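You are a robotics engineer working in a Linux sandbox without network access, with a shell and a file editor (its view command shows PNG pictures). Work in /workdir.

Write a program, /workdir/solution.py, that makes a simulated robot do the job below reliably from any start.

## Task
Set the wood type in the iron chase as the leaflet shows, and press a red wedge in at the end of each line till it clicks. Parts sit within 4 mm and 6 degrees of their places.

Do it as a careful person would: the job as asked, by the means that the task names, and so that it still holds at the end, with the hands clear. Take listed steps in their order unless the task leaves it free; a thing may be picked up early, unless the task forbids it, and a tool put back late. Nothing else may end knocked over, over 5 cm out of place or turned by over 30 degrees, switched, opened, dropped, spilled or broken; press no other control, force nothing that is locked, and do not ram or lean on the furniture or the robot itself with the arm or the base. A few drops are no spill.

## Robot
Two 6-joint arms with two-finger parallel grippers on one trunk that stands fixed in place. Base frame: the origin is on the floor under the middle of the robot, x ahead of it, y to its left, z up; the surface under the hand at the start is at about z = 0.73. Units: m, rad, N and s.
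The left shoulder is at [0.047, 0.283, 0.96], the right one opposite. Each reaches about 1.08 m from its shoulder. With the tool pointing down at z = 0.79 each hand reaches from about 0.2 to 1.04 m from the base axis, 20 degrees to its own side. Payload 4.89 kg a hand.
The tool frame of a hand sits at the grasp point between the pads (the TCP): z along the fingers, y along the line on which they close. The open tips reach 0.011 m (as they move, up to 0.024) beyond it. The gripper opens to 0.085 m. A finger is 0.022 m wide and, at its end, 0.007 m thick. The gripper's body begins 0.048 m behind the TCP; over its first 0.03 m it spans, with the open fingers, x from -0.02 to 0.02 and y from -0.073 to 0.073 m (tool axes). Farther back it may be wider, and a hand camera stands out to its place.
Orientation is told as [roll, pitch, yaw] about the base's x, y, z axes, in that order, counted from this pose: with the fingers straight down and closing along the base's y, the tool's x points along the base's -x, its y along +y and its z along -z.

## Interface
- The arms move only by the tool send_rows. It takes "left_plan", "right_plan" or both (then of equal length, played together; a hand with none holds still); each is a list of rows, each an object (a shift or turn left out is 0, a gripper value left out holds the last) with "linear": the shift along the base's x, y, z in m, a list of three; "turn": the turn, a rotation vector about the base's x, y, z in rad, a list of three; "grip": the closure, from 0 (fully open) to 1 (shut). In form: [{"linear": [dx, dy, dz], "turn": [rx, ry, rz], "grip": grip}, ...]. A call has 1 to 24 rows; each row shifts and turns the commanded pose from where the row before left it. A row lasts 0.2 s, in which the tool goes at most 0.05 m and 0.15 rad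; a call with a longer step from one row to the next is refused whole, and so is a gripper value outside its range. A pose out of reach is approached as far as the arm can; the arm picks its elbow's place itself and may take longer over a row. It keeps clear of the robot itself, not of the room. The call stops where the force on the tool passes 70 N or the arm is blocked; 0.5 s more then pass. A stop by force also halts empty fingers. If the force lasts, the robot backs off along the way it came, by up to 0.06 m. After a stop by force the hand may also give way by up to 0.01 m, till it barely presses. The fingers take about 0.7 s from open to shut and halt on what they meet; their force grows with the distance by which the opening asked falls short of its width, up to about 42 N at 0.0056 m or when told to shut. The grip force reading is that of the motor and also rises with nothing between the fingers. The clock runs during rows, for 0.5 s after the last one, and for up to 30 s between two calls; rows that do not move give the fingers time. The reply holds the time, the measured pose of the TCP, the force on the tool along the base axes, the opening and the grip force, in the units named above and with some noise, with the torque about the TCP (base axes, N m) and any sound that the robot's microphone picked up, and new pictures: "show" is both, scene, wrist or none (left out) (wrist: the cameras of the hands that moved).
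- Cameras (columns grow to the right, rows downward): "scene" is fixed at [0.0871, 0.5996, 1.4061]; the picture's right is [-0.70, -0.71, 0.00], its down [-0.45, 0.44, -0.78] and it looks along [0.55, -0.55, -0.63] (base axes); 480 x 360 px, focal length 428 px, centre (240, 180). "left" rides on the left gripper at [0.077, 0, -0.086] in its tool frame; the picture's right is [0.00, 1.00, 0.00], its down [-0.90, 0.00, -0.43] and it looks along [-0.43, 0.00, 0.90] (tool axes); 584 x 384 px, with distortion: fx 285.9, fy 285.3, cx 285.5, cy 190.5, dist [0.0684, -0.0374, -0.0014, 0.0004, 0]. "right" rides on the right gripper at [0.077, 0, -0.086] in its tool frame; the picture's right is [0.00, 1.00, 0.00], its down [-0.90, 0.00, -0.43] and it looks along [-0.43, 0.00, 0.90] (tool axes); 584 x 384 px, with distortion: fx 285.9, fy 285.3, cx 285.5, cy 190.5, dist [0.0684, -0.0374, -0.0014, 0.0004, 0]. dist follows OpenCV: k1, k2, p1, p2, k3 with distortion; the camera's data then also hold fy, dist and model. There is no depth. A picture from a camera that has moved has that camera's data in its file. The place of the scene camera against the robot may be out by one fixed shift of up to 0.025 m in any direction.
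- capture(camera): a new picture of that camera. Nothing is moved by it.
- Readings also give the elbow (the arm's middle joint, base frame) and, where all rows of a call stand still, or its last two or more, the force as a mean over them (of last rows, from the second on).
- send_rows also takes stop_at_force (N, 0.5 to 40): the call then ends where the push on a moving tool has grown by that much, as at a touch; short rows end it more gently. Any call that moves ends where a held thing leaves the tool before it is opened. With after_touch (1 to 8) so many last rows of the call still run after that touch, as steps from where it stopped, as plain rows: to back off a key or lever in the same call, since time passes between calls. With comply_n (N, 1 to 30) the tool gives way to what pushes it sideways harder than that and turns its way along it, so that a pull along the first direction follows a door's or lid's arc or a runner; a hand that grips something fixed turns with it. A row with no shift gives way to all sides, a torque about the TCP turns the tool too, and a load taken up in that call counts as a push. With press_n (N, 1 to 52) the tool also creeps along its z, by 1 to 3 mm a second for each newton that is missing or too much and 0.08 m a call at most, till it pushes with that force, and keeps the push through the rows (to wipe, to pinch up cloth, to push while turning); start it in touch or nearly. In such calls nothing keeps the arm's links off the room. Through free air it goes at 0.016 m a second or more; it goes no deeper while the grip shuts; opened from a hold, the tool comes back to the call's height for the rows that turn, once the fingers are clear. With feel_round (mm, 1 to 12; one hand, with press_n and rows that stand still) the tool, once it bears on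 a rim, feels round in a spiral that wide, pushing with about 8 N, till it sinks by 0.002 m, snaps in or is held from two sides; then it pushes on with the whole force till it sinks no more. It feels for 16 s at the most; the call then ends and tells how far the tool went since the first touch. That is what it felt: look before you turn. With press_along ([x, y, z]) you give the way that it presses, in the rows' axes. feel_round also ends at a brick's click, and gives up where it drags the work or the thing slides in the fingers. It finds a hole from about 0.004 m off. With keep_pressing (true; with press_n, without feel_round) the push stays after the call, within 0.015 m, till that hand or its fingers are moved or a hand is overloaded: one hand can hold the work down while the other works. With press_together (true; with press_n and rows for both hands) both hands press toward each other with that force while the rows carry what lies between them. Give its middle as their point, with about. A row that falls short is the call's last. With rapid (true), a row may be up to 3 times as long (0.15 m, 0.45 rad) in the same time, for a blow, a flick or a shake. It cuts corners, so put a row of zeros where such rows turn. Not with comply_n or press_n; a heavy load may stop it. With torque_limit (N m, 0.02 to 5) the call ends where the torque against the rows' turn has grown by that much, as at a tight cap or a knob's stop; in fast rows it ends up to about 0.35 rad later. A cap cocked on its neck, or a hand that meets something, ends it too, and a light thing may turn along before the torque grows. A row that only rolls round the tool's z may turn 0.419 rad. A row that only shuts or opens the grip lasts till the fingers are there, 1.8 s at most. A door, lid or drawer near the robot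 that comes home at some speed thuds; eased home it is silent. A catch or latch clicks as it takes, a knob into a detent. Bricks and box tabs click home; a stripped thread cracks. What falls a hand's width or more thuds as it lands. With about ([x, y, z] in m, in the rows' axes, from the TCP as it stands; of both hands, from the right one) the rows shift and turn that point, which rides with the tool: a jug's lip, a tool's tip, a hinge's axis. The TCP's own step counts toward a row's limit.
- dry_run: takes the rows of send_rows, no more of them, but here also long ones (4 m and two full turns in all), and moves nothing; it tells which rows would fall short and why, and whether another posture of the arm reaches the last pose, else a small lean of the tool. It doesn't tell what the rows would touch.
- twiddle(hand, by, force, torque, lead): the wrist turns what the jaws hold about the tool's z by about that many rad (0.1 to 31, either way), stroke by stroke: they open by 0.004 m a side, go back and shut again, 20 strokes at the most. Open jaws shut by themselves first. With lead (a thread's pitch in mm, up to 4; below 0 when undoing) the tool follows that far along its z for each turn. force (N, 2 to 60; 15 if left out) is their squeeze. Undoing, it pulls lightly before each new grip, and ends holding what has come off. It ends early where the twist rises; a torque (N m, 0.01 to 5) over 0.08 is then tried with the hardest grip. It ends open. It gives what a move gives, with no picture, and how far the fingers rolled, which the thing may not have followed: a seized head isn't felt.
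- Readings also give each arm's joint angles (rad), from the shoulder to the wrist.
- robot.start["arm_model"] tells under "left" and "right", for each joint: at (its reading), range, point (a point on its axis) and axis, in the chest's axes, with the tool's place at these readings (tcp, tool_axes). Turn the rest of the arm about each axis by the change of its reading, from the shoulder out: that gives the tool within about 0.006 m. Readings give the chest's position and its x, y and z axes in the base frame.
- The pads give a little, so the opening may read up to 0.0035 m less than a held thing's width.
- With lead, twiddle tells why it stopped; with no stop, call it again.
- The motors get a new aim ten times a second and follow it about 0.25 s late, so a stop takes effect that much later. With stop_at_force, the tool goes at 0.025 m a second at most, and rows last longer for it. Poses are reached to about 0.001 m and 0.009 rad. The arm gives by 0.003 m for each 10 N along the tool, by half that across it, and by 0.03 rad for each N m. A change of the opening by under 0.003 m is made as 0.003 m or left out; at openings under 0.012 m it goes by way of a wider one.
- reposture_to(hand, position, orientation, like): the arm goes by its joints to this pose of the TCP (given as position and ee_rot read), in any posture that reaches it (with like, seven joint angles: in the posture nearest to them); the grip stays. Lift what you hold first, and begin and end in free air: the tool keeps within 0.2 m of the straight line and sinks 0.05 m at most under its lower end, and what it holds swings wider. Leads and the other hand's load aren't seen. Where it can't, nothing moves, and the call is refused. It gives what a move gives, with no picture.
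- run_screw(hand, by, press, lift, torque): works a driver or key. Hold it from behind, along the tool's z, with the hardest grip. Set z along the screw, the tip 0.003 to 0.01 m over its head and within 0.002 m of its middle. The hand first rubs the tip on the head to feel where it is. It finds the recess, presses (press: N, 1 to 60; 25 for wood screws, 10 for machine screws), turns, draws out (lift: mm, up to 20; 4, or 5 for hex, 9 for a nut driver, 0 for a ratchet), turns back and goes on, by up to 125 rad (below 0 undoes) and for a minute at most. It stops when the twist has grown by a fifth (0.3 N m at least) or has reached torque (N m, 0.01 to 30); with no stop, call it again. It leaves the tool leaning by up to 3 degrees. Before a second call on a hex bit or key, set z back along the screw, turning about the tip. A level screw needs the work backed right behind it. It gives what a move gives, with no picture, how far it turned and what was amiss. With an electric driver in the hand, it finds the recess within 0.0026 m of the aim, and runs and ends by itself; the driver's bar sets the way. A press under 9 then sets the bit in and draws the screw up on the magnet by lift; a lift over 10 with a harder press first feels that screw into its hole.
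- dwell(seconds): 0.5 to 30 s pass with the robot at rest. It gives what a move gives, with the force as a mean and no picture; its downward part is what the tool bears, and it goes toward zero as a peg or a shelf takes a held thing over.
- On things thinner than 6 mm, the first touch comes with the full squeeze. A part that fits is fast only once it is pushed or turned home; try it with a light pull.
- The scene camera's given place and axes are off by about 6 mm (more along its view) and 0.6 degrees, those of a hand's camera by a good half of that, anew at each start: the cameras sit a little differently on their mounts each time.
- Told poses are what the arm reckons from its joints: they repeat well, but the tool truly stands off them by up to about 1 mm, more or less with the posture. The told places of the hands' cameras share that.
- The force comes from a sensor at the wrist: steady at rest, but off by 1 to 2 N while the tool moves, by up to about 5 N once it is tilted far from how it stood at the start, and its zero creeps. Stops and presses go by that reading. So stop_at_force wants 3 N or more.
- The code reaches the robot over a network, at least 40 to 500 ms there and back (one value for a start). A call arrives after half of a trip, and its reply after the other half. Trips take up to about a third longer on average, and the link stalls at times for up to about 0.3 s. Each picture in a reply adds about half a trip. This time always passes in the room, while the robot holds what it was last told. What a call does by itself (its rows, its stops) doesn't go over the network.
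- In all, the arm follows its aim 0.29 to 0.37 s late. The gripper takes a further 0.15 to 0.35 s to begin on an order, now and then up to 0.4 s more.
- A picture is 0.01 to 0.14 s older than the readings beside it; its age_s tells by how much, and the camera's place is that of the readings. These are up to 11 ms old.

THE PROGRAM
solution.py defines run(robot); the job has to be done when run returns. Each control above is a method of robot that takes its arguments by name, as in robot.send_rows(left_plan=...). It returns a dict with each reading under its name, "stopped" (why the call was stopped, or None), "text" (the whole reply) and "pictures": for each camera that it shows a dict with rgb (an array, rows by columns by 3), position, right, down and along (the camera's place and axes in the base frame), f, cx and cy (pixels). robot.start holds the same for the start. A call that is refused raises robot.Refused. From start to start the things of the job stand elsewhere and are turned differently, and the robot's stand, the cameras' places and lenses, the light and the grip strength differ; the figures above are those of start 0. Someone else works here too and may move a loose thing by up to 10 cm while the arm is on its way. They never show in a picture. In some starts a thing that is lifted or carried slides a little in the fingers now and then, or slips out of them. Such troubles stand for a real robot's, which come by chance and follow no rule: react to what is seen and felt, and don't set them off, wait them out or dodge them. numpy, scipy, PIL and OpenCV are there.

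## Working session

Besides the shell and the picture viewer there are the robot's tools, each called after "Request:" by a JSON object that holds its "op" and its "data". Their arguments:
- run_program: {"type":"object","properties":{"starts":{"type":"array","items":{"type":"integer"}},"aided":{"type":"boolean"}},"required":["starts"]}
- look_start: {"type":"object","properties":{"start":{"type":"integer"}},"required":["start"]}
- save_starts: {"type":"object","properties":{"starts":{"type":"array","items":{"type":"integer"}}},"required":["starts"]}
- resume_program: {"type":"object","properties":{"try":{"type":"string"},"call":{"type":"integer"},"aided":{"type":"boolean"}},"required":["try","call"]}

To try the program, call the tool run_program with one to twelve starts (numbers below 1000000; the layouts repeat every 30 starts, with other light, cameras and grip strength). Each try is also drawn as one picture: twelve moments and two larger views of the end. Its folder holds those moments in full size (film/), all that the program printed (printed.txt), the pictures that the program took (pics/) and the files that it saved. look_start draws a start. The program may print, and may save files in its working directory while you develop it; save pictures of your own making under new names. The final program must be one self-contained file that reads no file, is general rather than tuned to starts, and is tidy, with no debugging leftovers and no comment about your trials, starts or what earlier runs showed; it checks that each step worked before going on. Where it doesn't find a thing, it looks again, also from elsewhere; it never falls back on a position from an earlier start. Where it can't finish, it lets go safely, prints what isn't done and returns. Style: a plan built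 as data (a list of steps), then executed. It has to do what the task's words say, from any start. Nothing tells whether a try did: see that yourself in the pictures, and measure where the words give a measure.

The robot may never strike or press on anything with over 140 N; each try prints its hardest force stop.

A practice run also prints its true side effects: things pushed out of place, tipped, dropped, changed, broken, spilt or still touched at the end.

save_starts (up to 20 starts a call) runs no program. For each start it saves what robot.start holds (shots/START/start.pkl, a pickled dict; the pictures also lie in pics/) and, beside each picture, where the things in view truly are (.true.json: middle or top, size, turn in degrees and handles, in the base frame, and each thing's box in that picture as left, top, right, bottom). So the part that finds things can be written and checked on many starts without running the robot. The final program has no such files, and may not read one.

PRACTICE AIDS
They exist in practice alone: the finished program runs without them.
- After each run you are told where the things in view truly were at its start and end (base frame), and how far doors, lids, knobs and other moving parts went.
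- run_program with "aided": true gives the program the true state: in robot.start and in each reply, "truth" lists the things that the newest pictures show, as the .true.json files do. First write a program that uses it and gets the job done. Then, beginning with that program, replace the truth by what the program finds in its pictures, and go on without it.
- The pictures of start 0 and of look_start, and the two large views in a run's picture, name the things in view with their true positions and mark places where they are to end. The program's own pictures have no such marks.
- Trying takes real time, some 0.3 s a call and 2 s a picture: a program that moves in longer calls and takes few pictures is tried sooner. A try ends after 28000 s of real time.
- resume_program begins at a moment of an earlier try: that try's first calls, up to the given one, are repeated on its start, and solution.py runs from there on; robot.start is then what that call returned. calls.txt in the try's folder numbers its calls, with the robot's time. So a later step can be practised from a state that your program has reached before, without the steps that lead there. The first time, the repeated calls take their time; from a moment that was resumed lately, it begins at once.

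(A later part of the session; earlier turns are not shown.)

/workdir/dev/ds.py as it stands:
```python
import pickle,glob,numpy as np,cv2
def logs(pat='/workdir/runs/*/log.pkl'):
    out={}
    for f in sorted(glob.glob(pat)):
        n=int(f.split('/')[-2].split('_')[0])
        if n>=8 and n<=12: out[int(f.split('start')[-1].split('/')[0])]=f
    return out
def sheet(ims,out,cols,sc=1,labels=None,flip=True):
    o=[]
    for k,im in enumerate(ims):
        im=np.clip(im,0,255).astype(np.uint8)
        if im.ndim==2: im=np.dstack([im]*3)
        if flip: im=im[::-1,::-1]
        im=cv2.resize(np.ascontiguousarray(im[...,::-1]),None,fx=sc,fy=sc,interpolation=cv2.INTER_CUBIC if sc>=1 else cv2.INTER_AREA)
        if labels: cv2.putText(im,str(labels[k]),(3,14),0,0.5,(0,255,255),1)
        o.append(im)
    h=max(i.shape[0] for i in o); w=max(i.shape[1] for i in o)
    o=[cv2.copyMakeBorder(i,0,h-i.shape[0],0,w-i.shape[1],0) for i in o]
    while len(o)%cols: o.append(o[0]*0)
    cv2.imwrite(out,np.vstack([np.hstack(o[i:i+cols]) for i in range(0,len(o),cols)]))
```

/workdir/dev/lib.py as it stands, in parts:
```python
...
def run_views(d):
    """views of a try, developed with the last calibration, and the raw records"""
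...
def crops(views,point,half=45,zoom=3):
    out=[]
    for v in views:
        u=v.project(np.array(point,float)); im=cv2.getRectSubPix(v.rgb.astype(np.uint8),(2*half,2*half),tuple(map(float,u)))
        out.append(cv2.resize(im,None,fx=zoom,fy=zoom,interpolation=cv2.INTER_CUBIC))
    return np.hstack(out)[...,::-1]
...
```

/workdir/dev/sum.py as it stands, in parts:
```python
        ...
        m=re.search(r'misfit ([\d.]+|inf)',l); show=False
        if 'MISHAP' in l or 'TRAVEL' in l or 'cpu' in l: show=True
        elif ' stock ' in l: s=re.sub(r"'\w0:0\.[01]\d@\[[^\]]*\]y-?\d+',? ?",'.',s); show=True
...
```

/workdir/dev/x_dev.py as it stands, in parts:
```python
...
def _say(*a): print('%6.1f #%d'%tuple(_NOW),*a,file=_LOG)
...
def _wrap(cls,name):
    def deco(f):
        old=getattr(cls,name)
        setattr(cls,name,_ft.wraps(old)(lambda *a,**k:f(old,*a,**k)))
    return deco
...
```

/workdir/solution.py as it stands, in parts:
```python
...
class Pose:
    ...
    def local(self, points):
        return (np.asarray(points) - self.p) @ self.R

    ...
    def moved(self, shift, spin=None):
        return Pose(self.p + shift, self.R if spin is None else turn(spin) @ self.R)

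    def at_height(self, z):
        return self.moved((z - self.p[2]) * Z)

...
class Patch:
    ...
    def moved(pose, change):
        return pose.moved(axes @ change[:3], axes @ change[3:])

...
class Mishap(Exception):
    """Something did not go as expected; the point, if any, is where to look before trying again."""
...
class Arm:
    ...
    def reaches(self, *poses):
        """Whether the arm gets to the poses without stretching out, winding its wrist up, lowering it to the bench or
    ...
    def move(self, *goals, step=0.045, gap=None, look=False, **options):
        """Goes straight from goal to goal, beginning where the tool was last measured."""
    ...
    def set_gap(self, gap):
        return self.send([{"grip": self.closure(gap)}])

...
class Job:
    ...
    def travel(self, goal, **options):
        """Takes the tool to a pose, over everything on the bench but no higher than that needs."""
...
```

View /tmp/a.png

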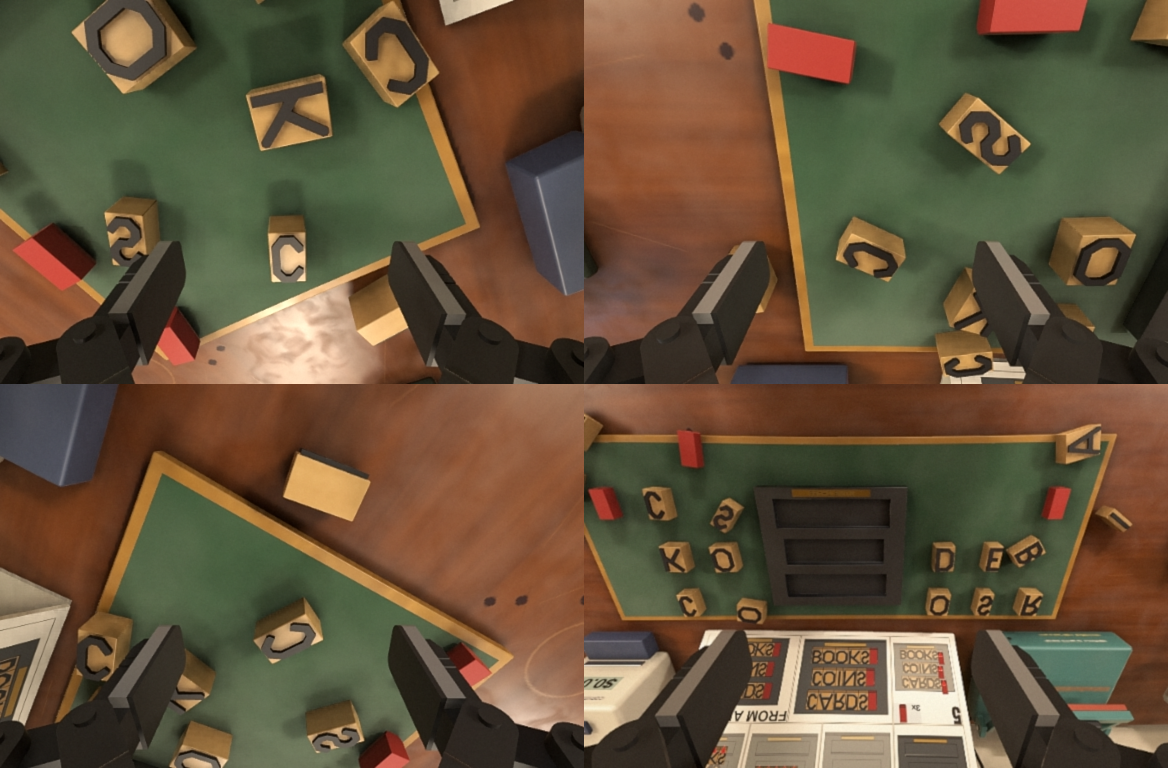

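```bash
cd /workdir/dev; cat > x_drop.py <<'EOF'
# ======== practice only: lets go of parts over the chase
_RNG=[]; _COUNT=[0,0]
@_wrap(Job,'insert')
def _(old,self,place):
    if not _RNG: _RNG.append(np.random.default_rng(int(abs(self.arm.home.p).sum()*1e4)))
    rng=_RNG[0]; _COUNT[0]+=1
    if _COUNT[0]>3 and _COUNT[0]-_COUNT[1]>1 and rng.random()<0.45:
        _COUNT[1]=_COUNT[0]; b=self.bench; arm=self.arm
        tgt=list(b.seated.values())[rng.integers(len(b.seated))].pose.p if rng.random()<0.6 else place.pose(b.chase).p
        pose=Pose(tgt+np.r_[rng.uniform(-0.025,0.025,2),0],place.pose(b.chase).R).at_height(place.pose(b.chase).p[2]+0.034).moved(0,rng.uniform(-0.7,0.7)*rng.integers(2)*Z)
        if arm.reaches(pose@self.held.grasp.hold):
            self.travel(pose@self.held.grasp.hold); _say('FORCED DROP',place,b.chase.local(pose.p)*1000)
            arm.set_gap(0.05); arm.move(arm.tool.moved(np.r_[rng.uniform(-0.012,0.012,2),0.012]),step=0.02); arm.set_gap(0)
            raise Mishap('forced drop',arm.tool.p)
    return old(self,place)
EOF
cat > build.sh <<'EOF'
#!/bin/bash
cd /workdir
case "$1" in final) cat dev/p/*.py > solution.py;; "") cat dev/p/*.py dev/x_dev.py > solution.py;; *) cat dev/p/*.py dev/x_dev.py dev/x_$1.py > solution.py;; esac
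python3 -c "import runpy;runpy.run_path('solution.py')" && wc -l solution.py
EOF
./build.sh drop; sed -i "s/if 'MISHAP' in l or/if 'FORCED' in l or 'MISHAP' in l or/" sum.py
```

```text
1855 solution.py
```

Request:
{"op": "run_program", "data": {"starts": [11,12,14,17]}}

```text
start 11: the program ran to its end; ended at 2599 s after 667 calls; force stops 0; side effects: none; picture: runs/016_start11/film.png
truly, at the start (base frame, m): letter c block middle [0.617, -0.035, 0.754], turned -10.0 degrees; letter a block middle [0.579, 0.363, 0.748], turned -102.0 degrees; letter r block middle [0.864, 0.41, 0.754], turned -176.0 degrees; letter d block middle [0.754, 0.28, 0.754], turned -88.0 degrees; letter s block middle [0.703, -0.009, 0.754], turned 15.0 degrees; letter c block middle [0.829, -0.098, 0.754], turned -87.0 degrees; letter o block middle [0.844, -0.032, 0.754], turned -103.0 degrees; letter i block middle [0.583, 0.265, 0.748], turned -74.0 degrees; letter n block middle [0.81, -0.209, 0.754], turned 104.0 degrees; letter s block middle [0.844, 0.345, 0.754], turned -74.0 degrees; letter b block middle [0.754, 0.416, 0.754], turned -89.0 degrees; letter o block middle [0.83, 0.295, 0.754], turned 5.0 degrees; letter o block middle [0.754, -0.03, 0.754], turned -88.0 degrees; letter k block middle [0.741, -0.083, 0.754], turned -31.0 degrees; letter s block middle [0.75, -0.152, 0.754], turned 27.0 degrees; red wedge middle [0.658, 0.451, 0.752], turned -36.0 degrees
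truly, at the end (base frame, m): letter c block middle [0.798, 0.061, 0.76], turned -90.0 degrees; letter a block middle [0.798, 0.089, 0.76], turned -90.0 degrees; letter r block middle [0.798, 0.118, 0.76], turned -90.0 degrees; letter d block middle [0.798, 0.145, 0.76], turned -90.0 degrees; letter s block middle [0.744, 0.164, 0.76], turned -90.0 degrees; letter c block middle [0.744, 0.066, 0.76], turned -90.0 degrees; letter o block middle [0.69, 0.122, 0.765], turned 95.0 degrees; letter i block middle [0.744, 0.115, 0.76], turned -90.0 degrees; letter n block middle [0.744, 0.138, 0.76], turned -90.0 degrees; letter s block middle [0.844, 0.345, 0.754], turned -74.0 degrees; letter b block middle [0.69, 0.06, 0.76], turned -90.0 degrees; letter o block middle [0.69, 0.087, 0.76], turned -90.0 degrees; letter o block middle [0.744, 0.093, 0.76], turned 90.0 degrees; letter k block middle [0.741, -0.083, 0.754], turned -31.0 degrees; letter s block middle [0.798, 0.169, 0.76], turned 90.0 degrees; red wedge middle [0.658, 0.451, 0.752], turned -36.0 degrees
set the I of COINS: forced drop
set the N of COINS: forced drop
set the B of BOOKS: the B is not where it was
set the B of BOOKS: forced drop
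set the O of BOOKS: forced drop
set the O of BOOKS: the O does not go into the chase
set the O of BOOKS: there is no O that a hand can take
set the O of BOOKS: there is no O that a hand can take
set the O of BOOKS: there is no O that a hand can take
set the O of BOOKS: there is no O that a hand can take
set the O of BOOKS: there is no O that a hand can take
set the O of BOOKS: there is no O that a hand can take
set the O of BOOKS: there is no O that a hand can take
set the O of BOOKS: there is no O that a hand can take
set the O of BOOKS: there is no O that a hand can take
set the O of BOOKS: there is no O that a hand can take
Not done: set the O of BOOKS; set the K of BOOKS; set the S of BOOKS; press in the wedge of CARDS; press in the wedge of COINS; press in the wedge of BOOKS; check the finished forme

start 12: the program ran to its end; ended at 2305 s after 585 calls; force stops 0; side effects: none; picture: runs/016_start12/film.png
truly, at the start (base frame, m): letter c block middle [0.782, -0.122, 0.754], turned 85.0 degrees; letter a block middle [0.533, 0.488, 0.749], turned -129.0 degrees; letter r block middle [0.779, 0.516, 0.754], turned -93.0 degrees; letter d block middle [0.713, 0.41, 0.754], turned -96.0 degrees; letter s block middle [0.56, 0.077, 0.754], turned -107.0 degrees; letter c block middle [0.779, 0.002, 0.754], turned -87.0 degrees; letter o block middle [0.764, 0.067, 0.754], turned 71.0 degrees; letter i block middle [0.607, 0.513, 0.754], turned -50.0 degrees; letter n block middle [0.71, -0.054, 0.754], turned 180.0 degrees; letter s block middle [0.767, 0.442, 0.754], turned -161.0 degrees; letter b block middle [0.704, 0.516, 0.754], turned -89.0 degrees; letter o block middle [0.764, 0.388, 0.754], turned -176.0 degrees;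 letter o block middle [0.704, 0.07, 0.754], turned -88.0 degrees; letter k block middle [0.704, 0.002, 0.754], turned -92.0 degrees; letter s block middle [0.723, -0.134, 0.75], turned 176.0 degrees; red wedge middle [0.63, 0.427, 0.752], turned 118.0 degrees
truly, at the end (base frame, m): letter c block middle [0.749, 0.161, 0.76], turned -90.0 degrees; letter a block middle [0.749, 0.189, 0.76], turned -90.0 degrees; letter r block middle [0.748, 0.218, 0.76], turned -90.0 degrees; letter d block middle [0.748, 0.245, 0.76], turned -90.0 degrees; letter s block middle [0.748, 0.27, 0.76], turned 90.0 degrees; letter c block middle [0.694, 0.166, 0.76], turned -90.0 degrees; letter o block middle [0.697, 0.229, 0.763], turned -175.0 degrees; letter i block middle [0.636, 0.201, 0.755], turned 172.0 degrees; letter n block middle [0.71, -0.054, 0.754], turned 180.0 degrees; letter s block middle [0.767, 0.442, 0.754], turned -161.0 degrees; letter b block middle [0.704, 0.516, 0.754], turned -89.0 degrees; letter o block middle [0.764, 0.388, 0.754], turned -176.0 degrees; letter o block middle [0.694, 0.193, 0.76], turned -90.0 degrees; letter k block middle [0.704, 0.002, 0.754], turned -92.0 degrees; letter s block middle [0.723, -0.135, 0.75], turned 178.0 degrees; red wedge middle [0.627, 0.487, 0.752], turned 123.0 degrees
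set the O of COINS: forced drop
set the O of COINS: the fingers met something on their way to the O
set the O of COINS: the fingers met something on their way to the O
set the O of COINS: the O is not where it was
set the O of COINS: the fingers met something on their way to the O
set the O of COINS: the O is not where it was
set the O of COINS: the fingers met something on their way to the O
set the I of COINS: the I does not go into the chase
set the I of COINS: the I does not go into the chase
set the I of COINS: forced drop
set the I of COINS: the I does not go into the chase
set the I of COINS: the I does not go into the chase
set the I of COINS: the left arm was stopped on its way: stopped in row 15 (left hand): the held thing left the tool; the commanded pose is now the measured one
set the I of COINS: forced drop
set the I of COINS: there is no I that a hand can take
set the I of COINS: there is no I that a hand can take
set the I of COINS: there is no I that a hand can take
set the I of COINS: there is no I that a hand can take
Not done: set the I of COINS; set the N of COINS; set the S of COINS; set the B of BOOKS; set the O of BOOKS; set the O of BOOKS; set the K of BOOKS; set the S of BOOKS; press in the wedge of CARDS; press in the wedge of COINS; press in the wedge of BOOKS; check the finished forme

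start 14: the program ran to its end; ended at 1760 s after 422 calls; force stops 0; side effects: none; picture: runs/016_start14/film.png
truly, at the start (base frame, m): letter c block middle [0.604, -0.043, 0.754], turned -140.0 degrees; letter a block middle [0.517, 0.453, 0.742], turned 132.0 degrees; letter r block middle [0.797, 0.519, 0.754], turned 92.0 degrees; letter d block middle [0.699, 0.364, 0.754], turned 119.0 degrees; letter s block middle [0.632, 0.052, 0.754], turned 167.0 degrees; letter c block middle [0.799, 0.0, 0.754], turned -4.0 degrees; letter o block middle [0.779, 0.07, 0.754], turned -91.0 degrees; letter i block middle [0.534, 0.548, 0.742], turned 20.0 degrees; letter n block middle [0.541, 0.09, 0.751], turned 29.0 degrees; letter s block middle [0.805, 0.472, 0.754], turned -137.0 degrees; letter b block middle [0.704, 0.516, 0.754], turned -89.0 degrees; letter o block middle [0.779, 0.38, 0.754], turned -93.0 degrees; letter o block middle [0.704, 0.07, 0.754], turned -88.0 degrees; letter k block middle [0.704, 0.002, 0.754], turned -92.0 degrees; letter s block middle [0.697, -0.12, 0.754], turned 130.0 degrees; red wedge middle [0.586, 0.518, 0.752], turned -95.0 degrees
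truly, at the end (base frame, m): letter c block middle [0.748, 0.161, 0.76], turned -90.0 degrees; letter a block middle [0.748, 0.189, 0.76], turned -90.0 degrees; letter r block middle [0.748, 0.219, 0.76], turned -90.0 degrees; letter d block middle [0.688, 0.186, 0.765], turned -86.0 degrees; letter s block middle [0.632, 0.052, 0.754], turned 167.0 degrees; letter c block middle [0.799, 0.0, 0.754], turned -4.0 degrees; letter o block middle [0.779, 0.07, 0.754], turned -91.0 degrees; letter i block middle [0.534, 0.548, 0.742], turned 20.0 degrees; letter n block middle [0.541, 0.09, 0.751], turned 29.0 degrees; letter s block middle [0.805, 0.472, 0.754], turned -137.0 degrees; letter b block middle [0.704, 0.516, 0.754], turned -89.0 degrees; letter o block middle [0.779, 0.38, 0.754], turned -93.0 degrees; letter o block middle [0.704, 0.07, 0.754], turned -88.0 degrees; letter k block middle [0.704, 0.002, 0.754], turned -92.0 degrees; letter s block middle [0.697, -0.12, 0.754], turned 130.0 degrees; red wedge middle [0.649, 0.529, 0.752], turned -94.0 degrees
set the D of CARDS: forced drop
set the D of CARDS: there is no D that a hand can take
set the D of CARDS: there is no D that a hand can take
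set the D of CARDS: there is no D that a hand can take
set the D of CARDS: there is no D that a hand can take
set the D of CARDS: there is no D that a hand can take
set the D of CARDS: there is no D that a hand can take
set the D of CARDS: there is no D that a hand can take
set the D of CARDS: there is no D that a hand can take
set the D of CARDS: there is no D that a hand can take
Not done: set the D of CARDS; set the S of CARDS; set the C of COINS; set the O of COINS; set the I of COINS; set the N of COINS; set the S of COINS; set the B of BOOKS; set the O of BOOKS; set the O of BOOKS; set the K of BOOKS; set the S of BOOKS; press in the wedge of CARDS; press in the wedge of COINS; press in the wedge of BOOKS; check the finished forme

start 17: the program ran to its end; ended at 2325 s after 663 calls; force stops 0; side effects: none; picture: runs/016_start17/film.png
truly, at the start (base frame, m): letter c block middle [0.644, -0.156, 0.754], turned 66.0 degrees; letter a block middle [0.626, 0.552, 0.742], turned 4.0 degrees; letter r block middle [0.776, 0.444, 0.754], turned -56.0 degrees; letter d block middle [0.672, 0.342, 0.754], turned 146.0 degrees; letter s block middle [0.712, -0.126, 0.754], turned 161.0 degrees; letter c block middle [0.751, -0.054, 0.754], turned 176.0 degrees; letter o block middle [0.808, -0.031, 0.754], turned -30.0 degrees; letter i block middle [0.576, 0.543, 0.748], turned 158.0 degrees; letter n block middle [0.779, -0.116, 0.754], turned -90.0 degrees; letter s block middle [0.779, 0.398, 0.754], turned -94.0 degrees; letter b block middle [0.704, 0.466, 0.754], turned -89.0 degrees; letter o block middle [0.794, 0.333, 0.754], turned -64.0 degrees; letter o block middle [0.711, 0.039, 0.754], turned 140.0 degrees; letter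 k block middle [0.673, -0.041, 0.754], turned -101.0 degrees; letter s block middle [0.767, -0.17, 0.754], turned -164.0 degrees; red wedge middle [0.643, 0.443, 0.752], turned -164.0 degrees
truly, at the end (base frame, m): letter c block middle [0.748, 0.111, 0.76], turned -90.0 degrees; letter a block middle [0.748, 0.139, 0.76], turned -90.0 degrees; letter r block middle [0.748, 0.168, 0.76], turned -90.0 degrees; letter d block middle [0.748, 0.195, 0.76], turned -90.0 degrees; letter s block middle [0.694, 0.214, 0.76], turned -90.0 degrees; letter c block middle [0.694, 0.117, 0.76], turned -90.0 degrees; letter o block middle [0.694, 0.143, 0.76], turned -90.0 degrees; letter i block middle [0.694, 0.165, 0.76], turned 90.0 degrees; letter n block middle [0.694, 0.188, 0.76], turned 90.0 degrees; letter s block middle [0.748, 0.219, 0.76], turned 90.0 degrees; letter b block middle [0.64, 0.11, 0.76], turned -90.0 degrees; letter o block middle [0.64, 0.137, 0.76], turned -90.0 degrees; letter o block middle [0.64, 0.167, 0.76], turned -90.0 degrees; letter k block middle [0.64, 0.196, 0.76], turned -90.0 degrees; letter s block middle [0.64, 0.221, 0.76], turned -90.0 degrees; red wedge middle [0.803, 0.168, 0.752], turned -7.0 degrees
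set the S of CARDS: forced drop
set the O of COINS: forced drop
set the B of BOOKS: forced drop
set the S of BOOKS: the right arm was stopped on its way: stopped in row 8 (right hand): the held thing left the tool; the commanded pose is now the measured one
press in the wedge of CARDS: forced drop
press in the wedge of COINS: forced drop
press in the wedge of BOOKS: there is no wedge that a hand can take
press in the wedge of BOOKS: there is no wedge that a hand can take
press in the wedge of BOOKS: there is no wedge that a hand can take
press in the wedge of BOOKS: there is no wedge that a hand can take
press in the wedge of BOOKS: there is no wedge that a hand can take
press in the wedge of BOOKS: there is no wedge that a hand can take
press in the wedge of BOOKS: there is no wedge that a hand can take
press in the wedge of BOOKS: there is no wedge that a hand can take
press in the wedge of BOOKS: there is no wedge that a hand can take
press in the wedge of BOOKS: there is no wedge that a hand can take
Not done: press in the wedge of BOOKS; check the finished forme
```

```bash
cd /workdir/dev; for s in 11 14 17; do echo == $s; python3 sum.py 016_start$s | grep -v 'seen_in\|s4} want' | awk '/FORCED/{n++} {a[NR]=$0; if(/FORCED/) last=NR} END{for(i=last;i<=last+17&&i<=NR;i++) print a[i]}' | cut -c1-210; done
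```

```text
== 11
 709.3 #230 FORCED DROP the O of BOOKS [-37. -29.2 51.7]
 715.2 #233 MISHAP forced drop
 738.1 #239 stock v88 18 - [] + [] strays [array([798., 168., 782.]), array([799., 89., 782.]), array([743., 66., 782.]), array([744., 91., 782.]), array([798., 118., 782.]), array([798., 144., 782.]), array([6
 778.1 #247  inspect v94 [689. 59. 782.] O None
 778.1 #247  inspect v94 [743. 66. 782.] O None
 850.3 #266 stock v110 18 - [] + [] strays [array([690., 60., 782.])]
 872.8 #270  inspect v113 [690. 60. 782.] O None
 872.8 #270 PLAN the O of BOOKS left O0:0.06@[831, 294, 753]y-175 w38/44 yaw5 lean16 clear2.2 0.1s
 895.6 #277   . l s6} want [ -1.3 -0.7 -20.6] miss [ 2.4 0.7 20.5] z816.7 F [-0.1 -0.8 1.3] gap38.0 STOP
 898.4 #279   . l s6} want [ -0.6 -1. -28.3] miss [ 1.3 0.5 21.1] z817.3 F [-0.2 -0.6 1.1] gap38.0 STOP
 901.0 #281   . l s6} want [ -2.9 -1.2 -28.9] miss [ 2.5 0.3 21. ] z817.2 F [ 0.2 -0.3 1.4] gap38.0 STOP
 903.8 #283   . l s6} want [ -0.8  1.7 -28.4] miss [ 0.6 -0.9 20.6] z816.8 F [ 0.6 -0.5 0.9] gap38.0 STOP
 906.5 #285   . l s6} want [ -0.3 -3.1 -28.4] miss [ 1.  1.7 20.8] z817.0 F [0.4 0.2 1.1] gap38.0 STOP
 909.3 #287   . l s6} want [ 2.1  0.9 -28.3] miss [-1.3 -0.5 20.5] z816.7 F [-0.1 -0.2 0.9] gap38.0 STOP
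 912.0 #289   . l s6} want [ -3.6  0.2 -28.3] miss [ 2.6 -0.4 20.3] z816.5 F [ 0. -0.2 0.2] gap38.0 STOP
 913.2 #290 MISHAP the O does not go into the chase
 944.4 #300 stock v119 18 - [] + [] strays [array([690., 60., 782.]), array([689., 60., 782.])]
 965.0 #304  inspect v122 [689. 60. 782.] O None
== 14
 298.0 #89 FORCED DROP the D of CARDS [ 36.1 -49.3 51.7]
 302.1 #92 MISHAP forced drop
 323.3 #98 stock v44 18 - [] + [] strays [array([748., 218., 783.]), array([748., 162., 783.])]
 342.3 #102  inspect v47 [748. 218. 783.] D None
 342.3 #102  inspect v47 [748. 162. 783.] D None
 411.8 #121 stock v63 18 - [] + [] strays [array([661., 530., 765.])]
 435.2 #125  inspect v66 [661. 530. 765.] D None
 435.2 #125 PLAN the D of CARDS None 0.0s
 490.2 #140 stock v80 18 - [] + [] strays [array([661., 530., 753.])]
 569.7 #156  inspect v92 [541. 91. 752.] D D39:0.42@[544, 91, 752]y35
 569.7 #156  inspect v92 [541. 91. 752.] N N31:0.05@[541, 91, 751]y-150
 569.7 #156 MISHAP there is no D that a hand can take
 569.7 #156 PLAN the D of CARDS None 0.0s
 641.4 #175 stock v108 18 - [] + [] strays []
 721.0 #191  inspect v120 [541. 91. 751.] D D38:0.41@[543, 92, 752]y35
 721.0 #191  inspect v120 [541. 91. 751.] N N30:0.05@[541, 91, 751]y-150
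 721.0 #191 MISHAP there is no D that a hand can take
 721.0 #191 PLAN the D of CARDS None 0.0s
== 17
1346.8 #422 FORCED DROP the wedge of COINS [62. 61. 50.2]
1351.2 #425 MISHAP forced drop
1367.7 #430 stock v163 18 - [] + [] strays [array([747., 169., 783.]), array([736., 48., 741.]), array([751., 33., 753.]), array([694., 117., 783.]), array([694., 165., 783.]), array([694., 144., 783.]), array(
1389.4 #434  inspect v166 [640. 111. 783.] w None
1431.8 #449   . l {'press_n': 20} want [0 0 0] miss [ 0.5 -0.2 -0.3] z792.7 F [-1.9 0.1 18.9] gap0.0 
1434.9 #451 PLAN the wedge of BOOKS None 0.4s
1490.5 #466 stock v183 19 - [] + [] strays [array([749., 169., 783.]), array([694., 236., 780.])]
1516.7 #470  inspect v186 [802. 168. 752.] w w180:0.03@[802, 168, 752]y-9
1516.7 #470 MISHAP there is no wedge that a hand can take
1516.7 #470 PLAN the wedge of BOOKS None 0.4s
1585.6 #489 stock v202 19 - [] + [] strays [array([694., 236., 780.]), array([748., 240., 780.])]
1611.2 #493  inspect v205 [802. 168. 752.] w w180:0.03@[802, 168, 752]y171
1611.2 #493 MISHAP there is no wedge that a hand can take
1611.2 #493 PLAN the wedge of BOOKS None 0.4s
1667.1 #508 stock v219 19 - [] + [] strays [array([749., 169., 783.]), array([694., 188., 783.])]
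1692.7 #512  inspect v222 [802. 168. 752.] w w180:0.04@[802, 168, 752]y172
1692.7 #512 MISHAP there is no wedge that a hand can take
1692.7 #512 PLAN the wedge of BOOKS None 0.4s
```

```bash
cd /workdir/dev; python3 sum.py 016_start12 | grep -v 'seen_in\|s4} want' | awk '/FORCED/{n++} n>0' | head -60 | cut -c1-190
```

```text
 385.6 #114 FORCED DROP the O of COINS [ 18.3 -38.7 51.7]
 390.3 #117 MISHAP forced drop
 412.1 #123 stock v54 18 - [] + [] strays [array([695., 166., 783.])]
 412.1 #123  inspect v54 [695. 166. 783.] O O109:0.32@[700, 187, 762]y165
 412.1 #123 PLAN the O of COINS left O109:0.32@[700, 187, 762]y165 w30/36 yaw74 lean19 clear1.0 -> [629. 67. 761.] yaw-90 lean0 up[-0. -1. -0.] 0.5s
 424.7 #126   . l s8} want [ 0.5  4.4 -13. ] miss [ 0.4 -3.7 13.3] z805.0 F [ 0.1 -1.1 1.5] gap35.3 STOP
 424.7 #126 MISHAP the fingers met something on their way to the O
 443.5 #130 stock v58 19 - [] + [] strays [array([695., 166., 783.]), array([695., 166., 783.])]
 443.5 #130 PLAN the O of COINS right O109:0.32@[699, 188, 763]y165 w30/36 yaw75 lean19 clear1.6 -> [629. 67. 761.] yaw-90 lean0 up[-0. -1. -0.] 0.3s
 459.1 #134   . r s8} want [ -0.3  3.9 -13.3] miss [ 0.1 -2.8 12.9] z803.3 F [-2.2 -0.1 3.4] gap36.0 STOP
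 459.1 #134 MISHAP the fingers met something on their way to the O
 479.3 #138 stock v62 19 - [] + [] strays [array([695., 166., 783.]), array([695., 166., 783.]), array([695., 166., 783.])]
 479.3 #138 PLAN the O of COINS left O109:0.32@[697, 189, 764]y165 w30/40 yaw-105 lean19 clear2.5 -> [629. 67. 761.] yaw90 lean0 up[-0. -1. -0.] 0.3s
 490.5 #140  confirm v63 O misfit 0.59 crisp 0.00 area 1162 shift [-1.5 0.2 0. ] turn [-0.  0.  1.1]
 490.5 #140 MISHAP the O is not where it was
 504.9 #143 stock v66 19 - [] + [] strays [array([695., 166., 783.]), array([695., 166., 783.]), array([695., 166., 783.]), array([695., 166., 783.])]
 504.9 #143 PLAN the O of COINS left O109:0.32@[697, 189, 764]y165 w30/40 yaw-105 lean19 clear2.5 -> [629. 67. 761.] yaw90 lean0 up[-0. -1. -0.] 0.3s
 516.0 #145  confirm v67 O misfit 0.61 crisp 0.00 area 1160 shift [-1.4 -0.2 -0. ] turn [ 0. -0. 1.]
 520.5 #147   . l s8} want [ 0.8  3.3 -12.1] miss [-0.4 -2.9 9.5] z801.8 F [ 0. -0.6 0.8] gap40.3 STOP
 520.5 #147 MISHAP the fingers met something on their way to the O
 536.4 #151 stock v70 19 - [] + [] strays [array([695., 166., 783.]), array([695., 166., 783.]), array([695., 166., 783.]), array([695., 166., 783.]), array([695., 166., 783.])]
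 536.4 #151 PLAN the O of COINS right O109:0.32@[697, 189, 764]y165 w30/40 yaw-105 lean19 clear2.5 -> [629. 67. 761.] yaw90 lean0 up[-0. -1. -0.] 0.3s
 547.8 #153  confirm v71 O misfit 0.63 crisp 0.00 area 1172 shift [-0.5 -0.2 0. ] turn [ 0. -0. 1.]
 547.8 #153 MISHAP the O is not where it was
 568.3 #157 stock v74 19 - [] + [] strays [array([695., 166., 783.]), array([695., 166., 783.]), array([695., 166., 783.]), array([695., 166., 783.]), array([695., 166., 783.]), array([695.,
 568.3 #157 PLAN the O of COINS right O109:0.32@[697, 189, 764]y165 w30/40 yaw-105 lean19 clear2.5 -> [629. 67. 761.] yaw90 lean0 up[-0. -1. -0.] 0.3s
 579.0 #159  confirm v75 O misfit 0.63 crisp 0.00 area 1167 shift [-0.6 -0.5 0. ] turn [0. 0. 1.4]
 583.6 #161   . r s8} want [ 0.5  4. -11.6] miss [ 0.2 -1.  9.1] z801.4 F [-2.1 0.4 2.2] gap39.9 STOP
 583.6 #161 MISHAP the fingers met something on their way to the O
 605.3 #166 stock v78 18 - ['O109:0.32@[697, 189, 764]y165'] + [] strays [array([695., 166., 783.]), array([695., 166., 783.]), array([695., 166., 783.]), array([695., 166., 783.]), array([6
 605.3 #166  inspect v78 [695. 166. 783.] O None
 678.5 #185 stock v94 19 - [] + [.] strays [array([695., 166., 783.])]
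 744.1 #197  inspect v103 [ 664. -134. 748.] w w33:0.02@[664, -135, 749]y-18
 744.1 #197  inspect v103 [695. 166. 783.] O None
 780.8 #209 PLAN the I of COINS left I1:0.06@[608, 513, 754]y-50 w38/48 yaw-50 lean1 clear10.0 0.0s
 799.4 #216   . l s6} want [ -0.6 -0.4 -20.4] miss [ 0.8 0.2 18.1] z812.1 F [0.9 0.2 0.2] gap38.1 STOP
 802.3 #218   . l s6} want [ 0.6 -0.3 -25.5] miss [-0.8 0.1 17.8] z811.8 F [0.7 0.1 0.8] gap38.1 STOP
 805.3 #220   . l s6} want [ -2.  -0. -25.6] miss [ 1.5 0.6 17.8] z811.8 F [0.2 0. 0.5] gap38.1 STOP
 808.2 #222   . l s6} want [ -0.  1.6 -25.6] miss [ 0. -1.7 17.9] z811.9 F [0.4 0.5 0.6] gap38.1 STOP
 811.1 #224   . l s6} want [ -0.4 -2.6 -25.3] miss [-0.5 2. 18. ] z812.0 F [0.4 0.3 0.3] gap38.1 STOP
 814.1 #226   . l s6} want [ 2.6  0.6 -25.5] miss [-2.3 -0.7 17.9] z811.9 F [ 0.6 -0.1 -0.2] gap38.1 STOP
 817.0 #228   . l s6} want [ -2.9  0.7 -25.7] miss [ 2.2 -0. 18. ] z812.0 F [0.6 0. 0.7] gap38.1 STOP
 818.4 #229 MISHAP the I does not go into the chase
 849.4 #239 stock v112 19 - [] + [] strays [array([695., 166., 783.]), array([695., 192., 783.]), array([695., 166., 783.])]
 891.1 #247  inspect v118 [ 664. -135. 749.] w w33:0.02@[664, -135, 749]y-18
 891.1 #247  inspect v118 [695. 192. 783.] O O90:0.13@[696, 229, 763]y153
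 914.6 #254   . l s6} want [ -1.1 -0.1 -20.4] miss [ 1. -0.2 17.5] z811.8 F [0.6 0.2 0.4] gap38.1 STOP
 917.5 #256   . l s6} want [ 0.5 -0.1 -25.2] miss [-0.4 0.1 17.5] z811.8 F [0.8 0. 0.8] gap38.1 STOP
 920.5 #258   . l s6} want [ -2.1  0.1 -25.2] miss [ 1.2 -0. 17.4] z811.7 F [0.8 0.1 0.5] gap38.1 STOP
 923.5 #260   . l s6} want [ 0.2  1.8 -25. ] miss [-0.1 -1.9 17.5] z811.8 F [0.6 0.3 0.2] gap38.1 STOP
 926.5 #262   . l s6} want [ -0.3 -2.3 -25. ] miss [-0.5 1.8 17.6] z811.9 F [ 1. -0.2 0. ] gap38.1 STOP
 929.4 #264   . l s6} want [ 2.8  1. -25.5] miss [-1.9 -0.3 17.4] z811.7 F [0.5 0. 0.3] gap38.1 STOP
 932.4 #266   . l s6} want [ -3.  0.3 -25. ] miss [ 2.1 -0.8 17.3] z811.6 F [1. 0.4 0.7] gap38.1 STOP
 933.7 #267 MISHAP the I does not go into the chase
 964.9 #277 stock v124 20 - [] + [] strays [array([695., 166., 783.]), array([695., 192., 783.]), array([695., 166., 783.]), array([695., 166., 783.]), array([749., 270., 783.])]
 986.2 #281  inspect v127 [ 664. -135. 749.] w w33:0.02@[664, -135, 749]y-18
1008.8 #288 FORCED DROP the I of COINS [ 5.5 -50.5 51.7]
1013.3 #291 MISHAP forced drop
1030.2 #296 stock v131 19 - [] + [] strays [array([695., 166., 783.]), array([695., 192., 783.]), array([695., 166., 783.]), array([695., 166., 783.]), array([749., 270., 783.]), array([695.
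1051.6 #300  inspect v134 [ 664. -135. 749.] w w33:0.02@[664, -135, 749]y-18
```

```bash
cd /workdir/dev; python3 - <<'EOF'
from lib import *
rows=[]
for run,idx,c in [('016_start11',(86,87,88),(0.69,0.11,0.765)),('016_start14',(42,43,44),(0.688,0.186,0.765)),('016_start12',(52,53,54),(0.697,0.19,0.765)),('016_start17',(184,185,186),(0.803,0.168,0.752))]:
    V,E=run_views(run); rows.append(crops([V[i] for i in idx],c,90,2))
cv2.imwrite('/tmp/a.png',np.vstack(rows))
EOF
```

```text
(no output)
```

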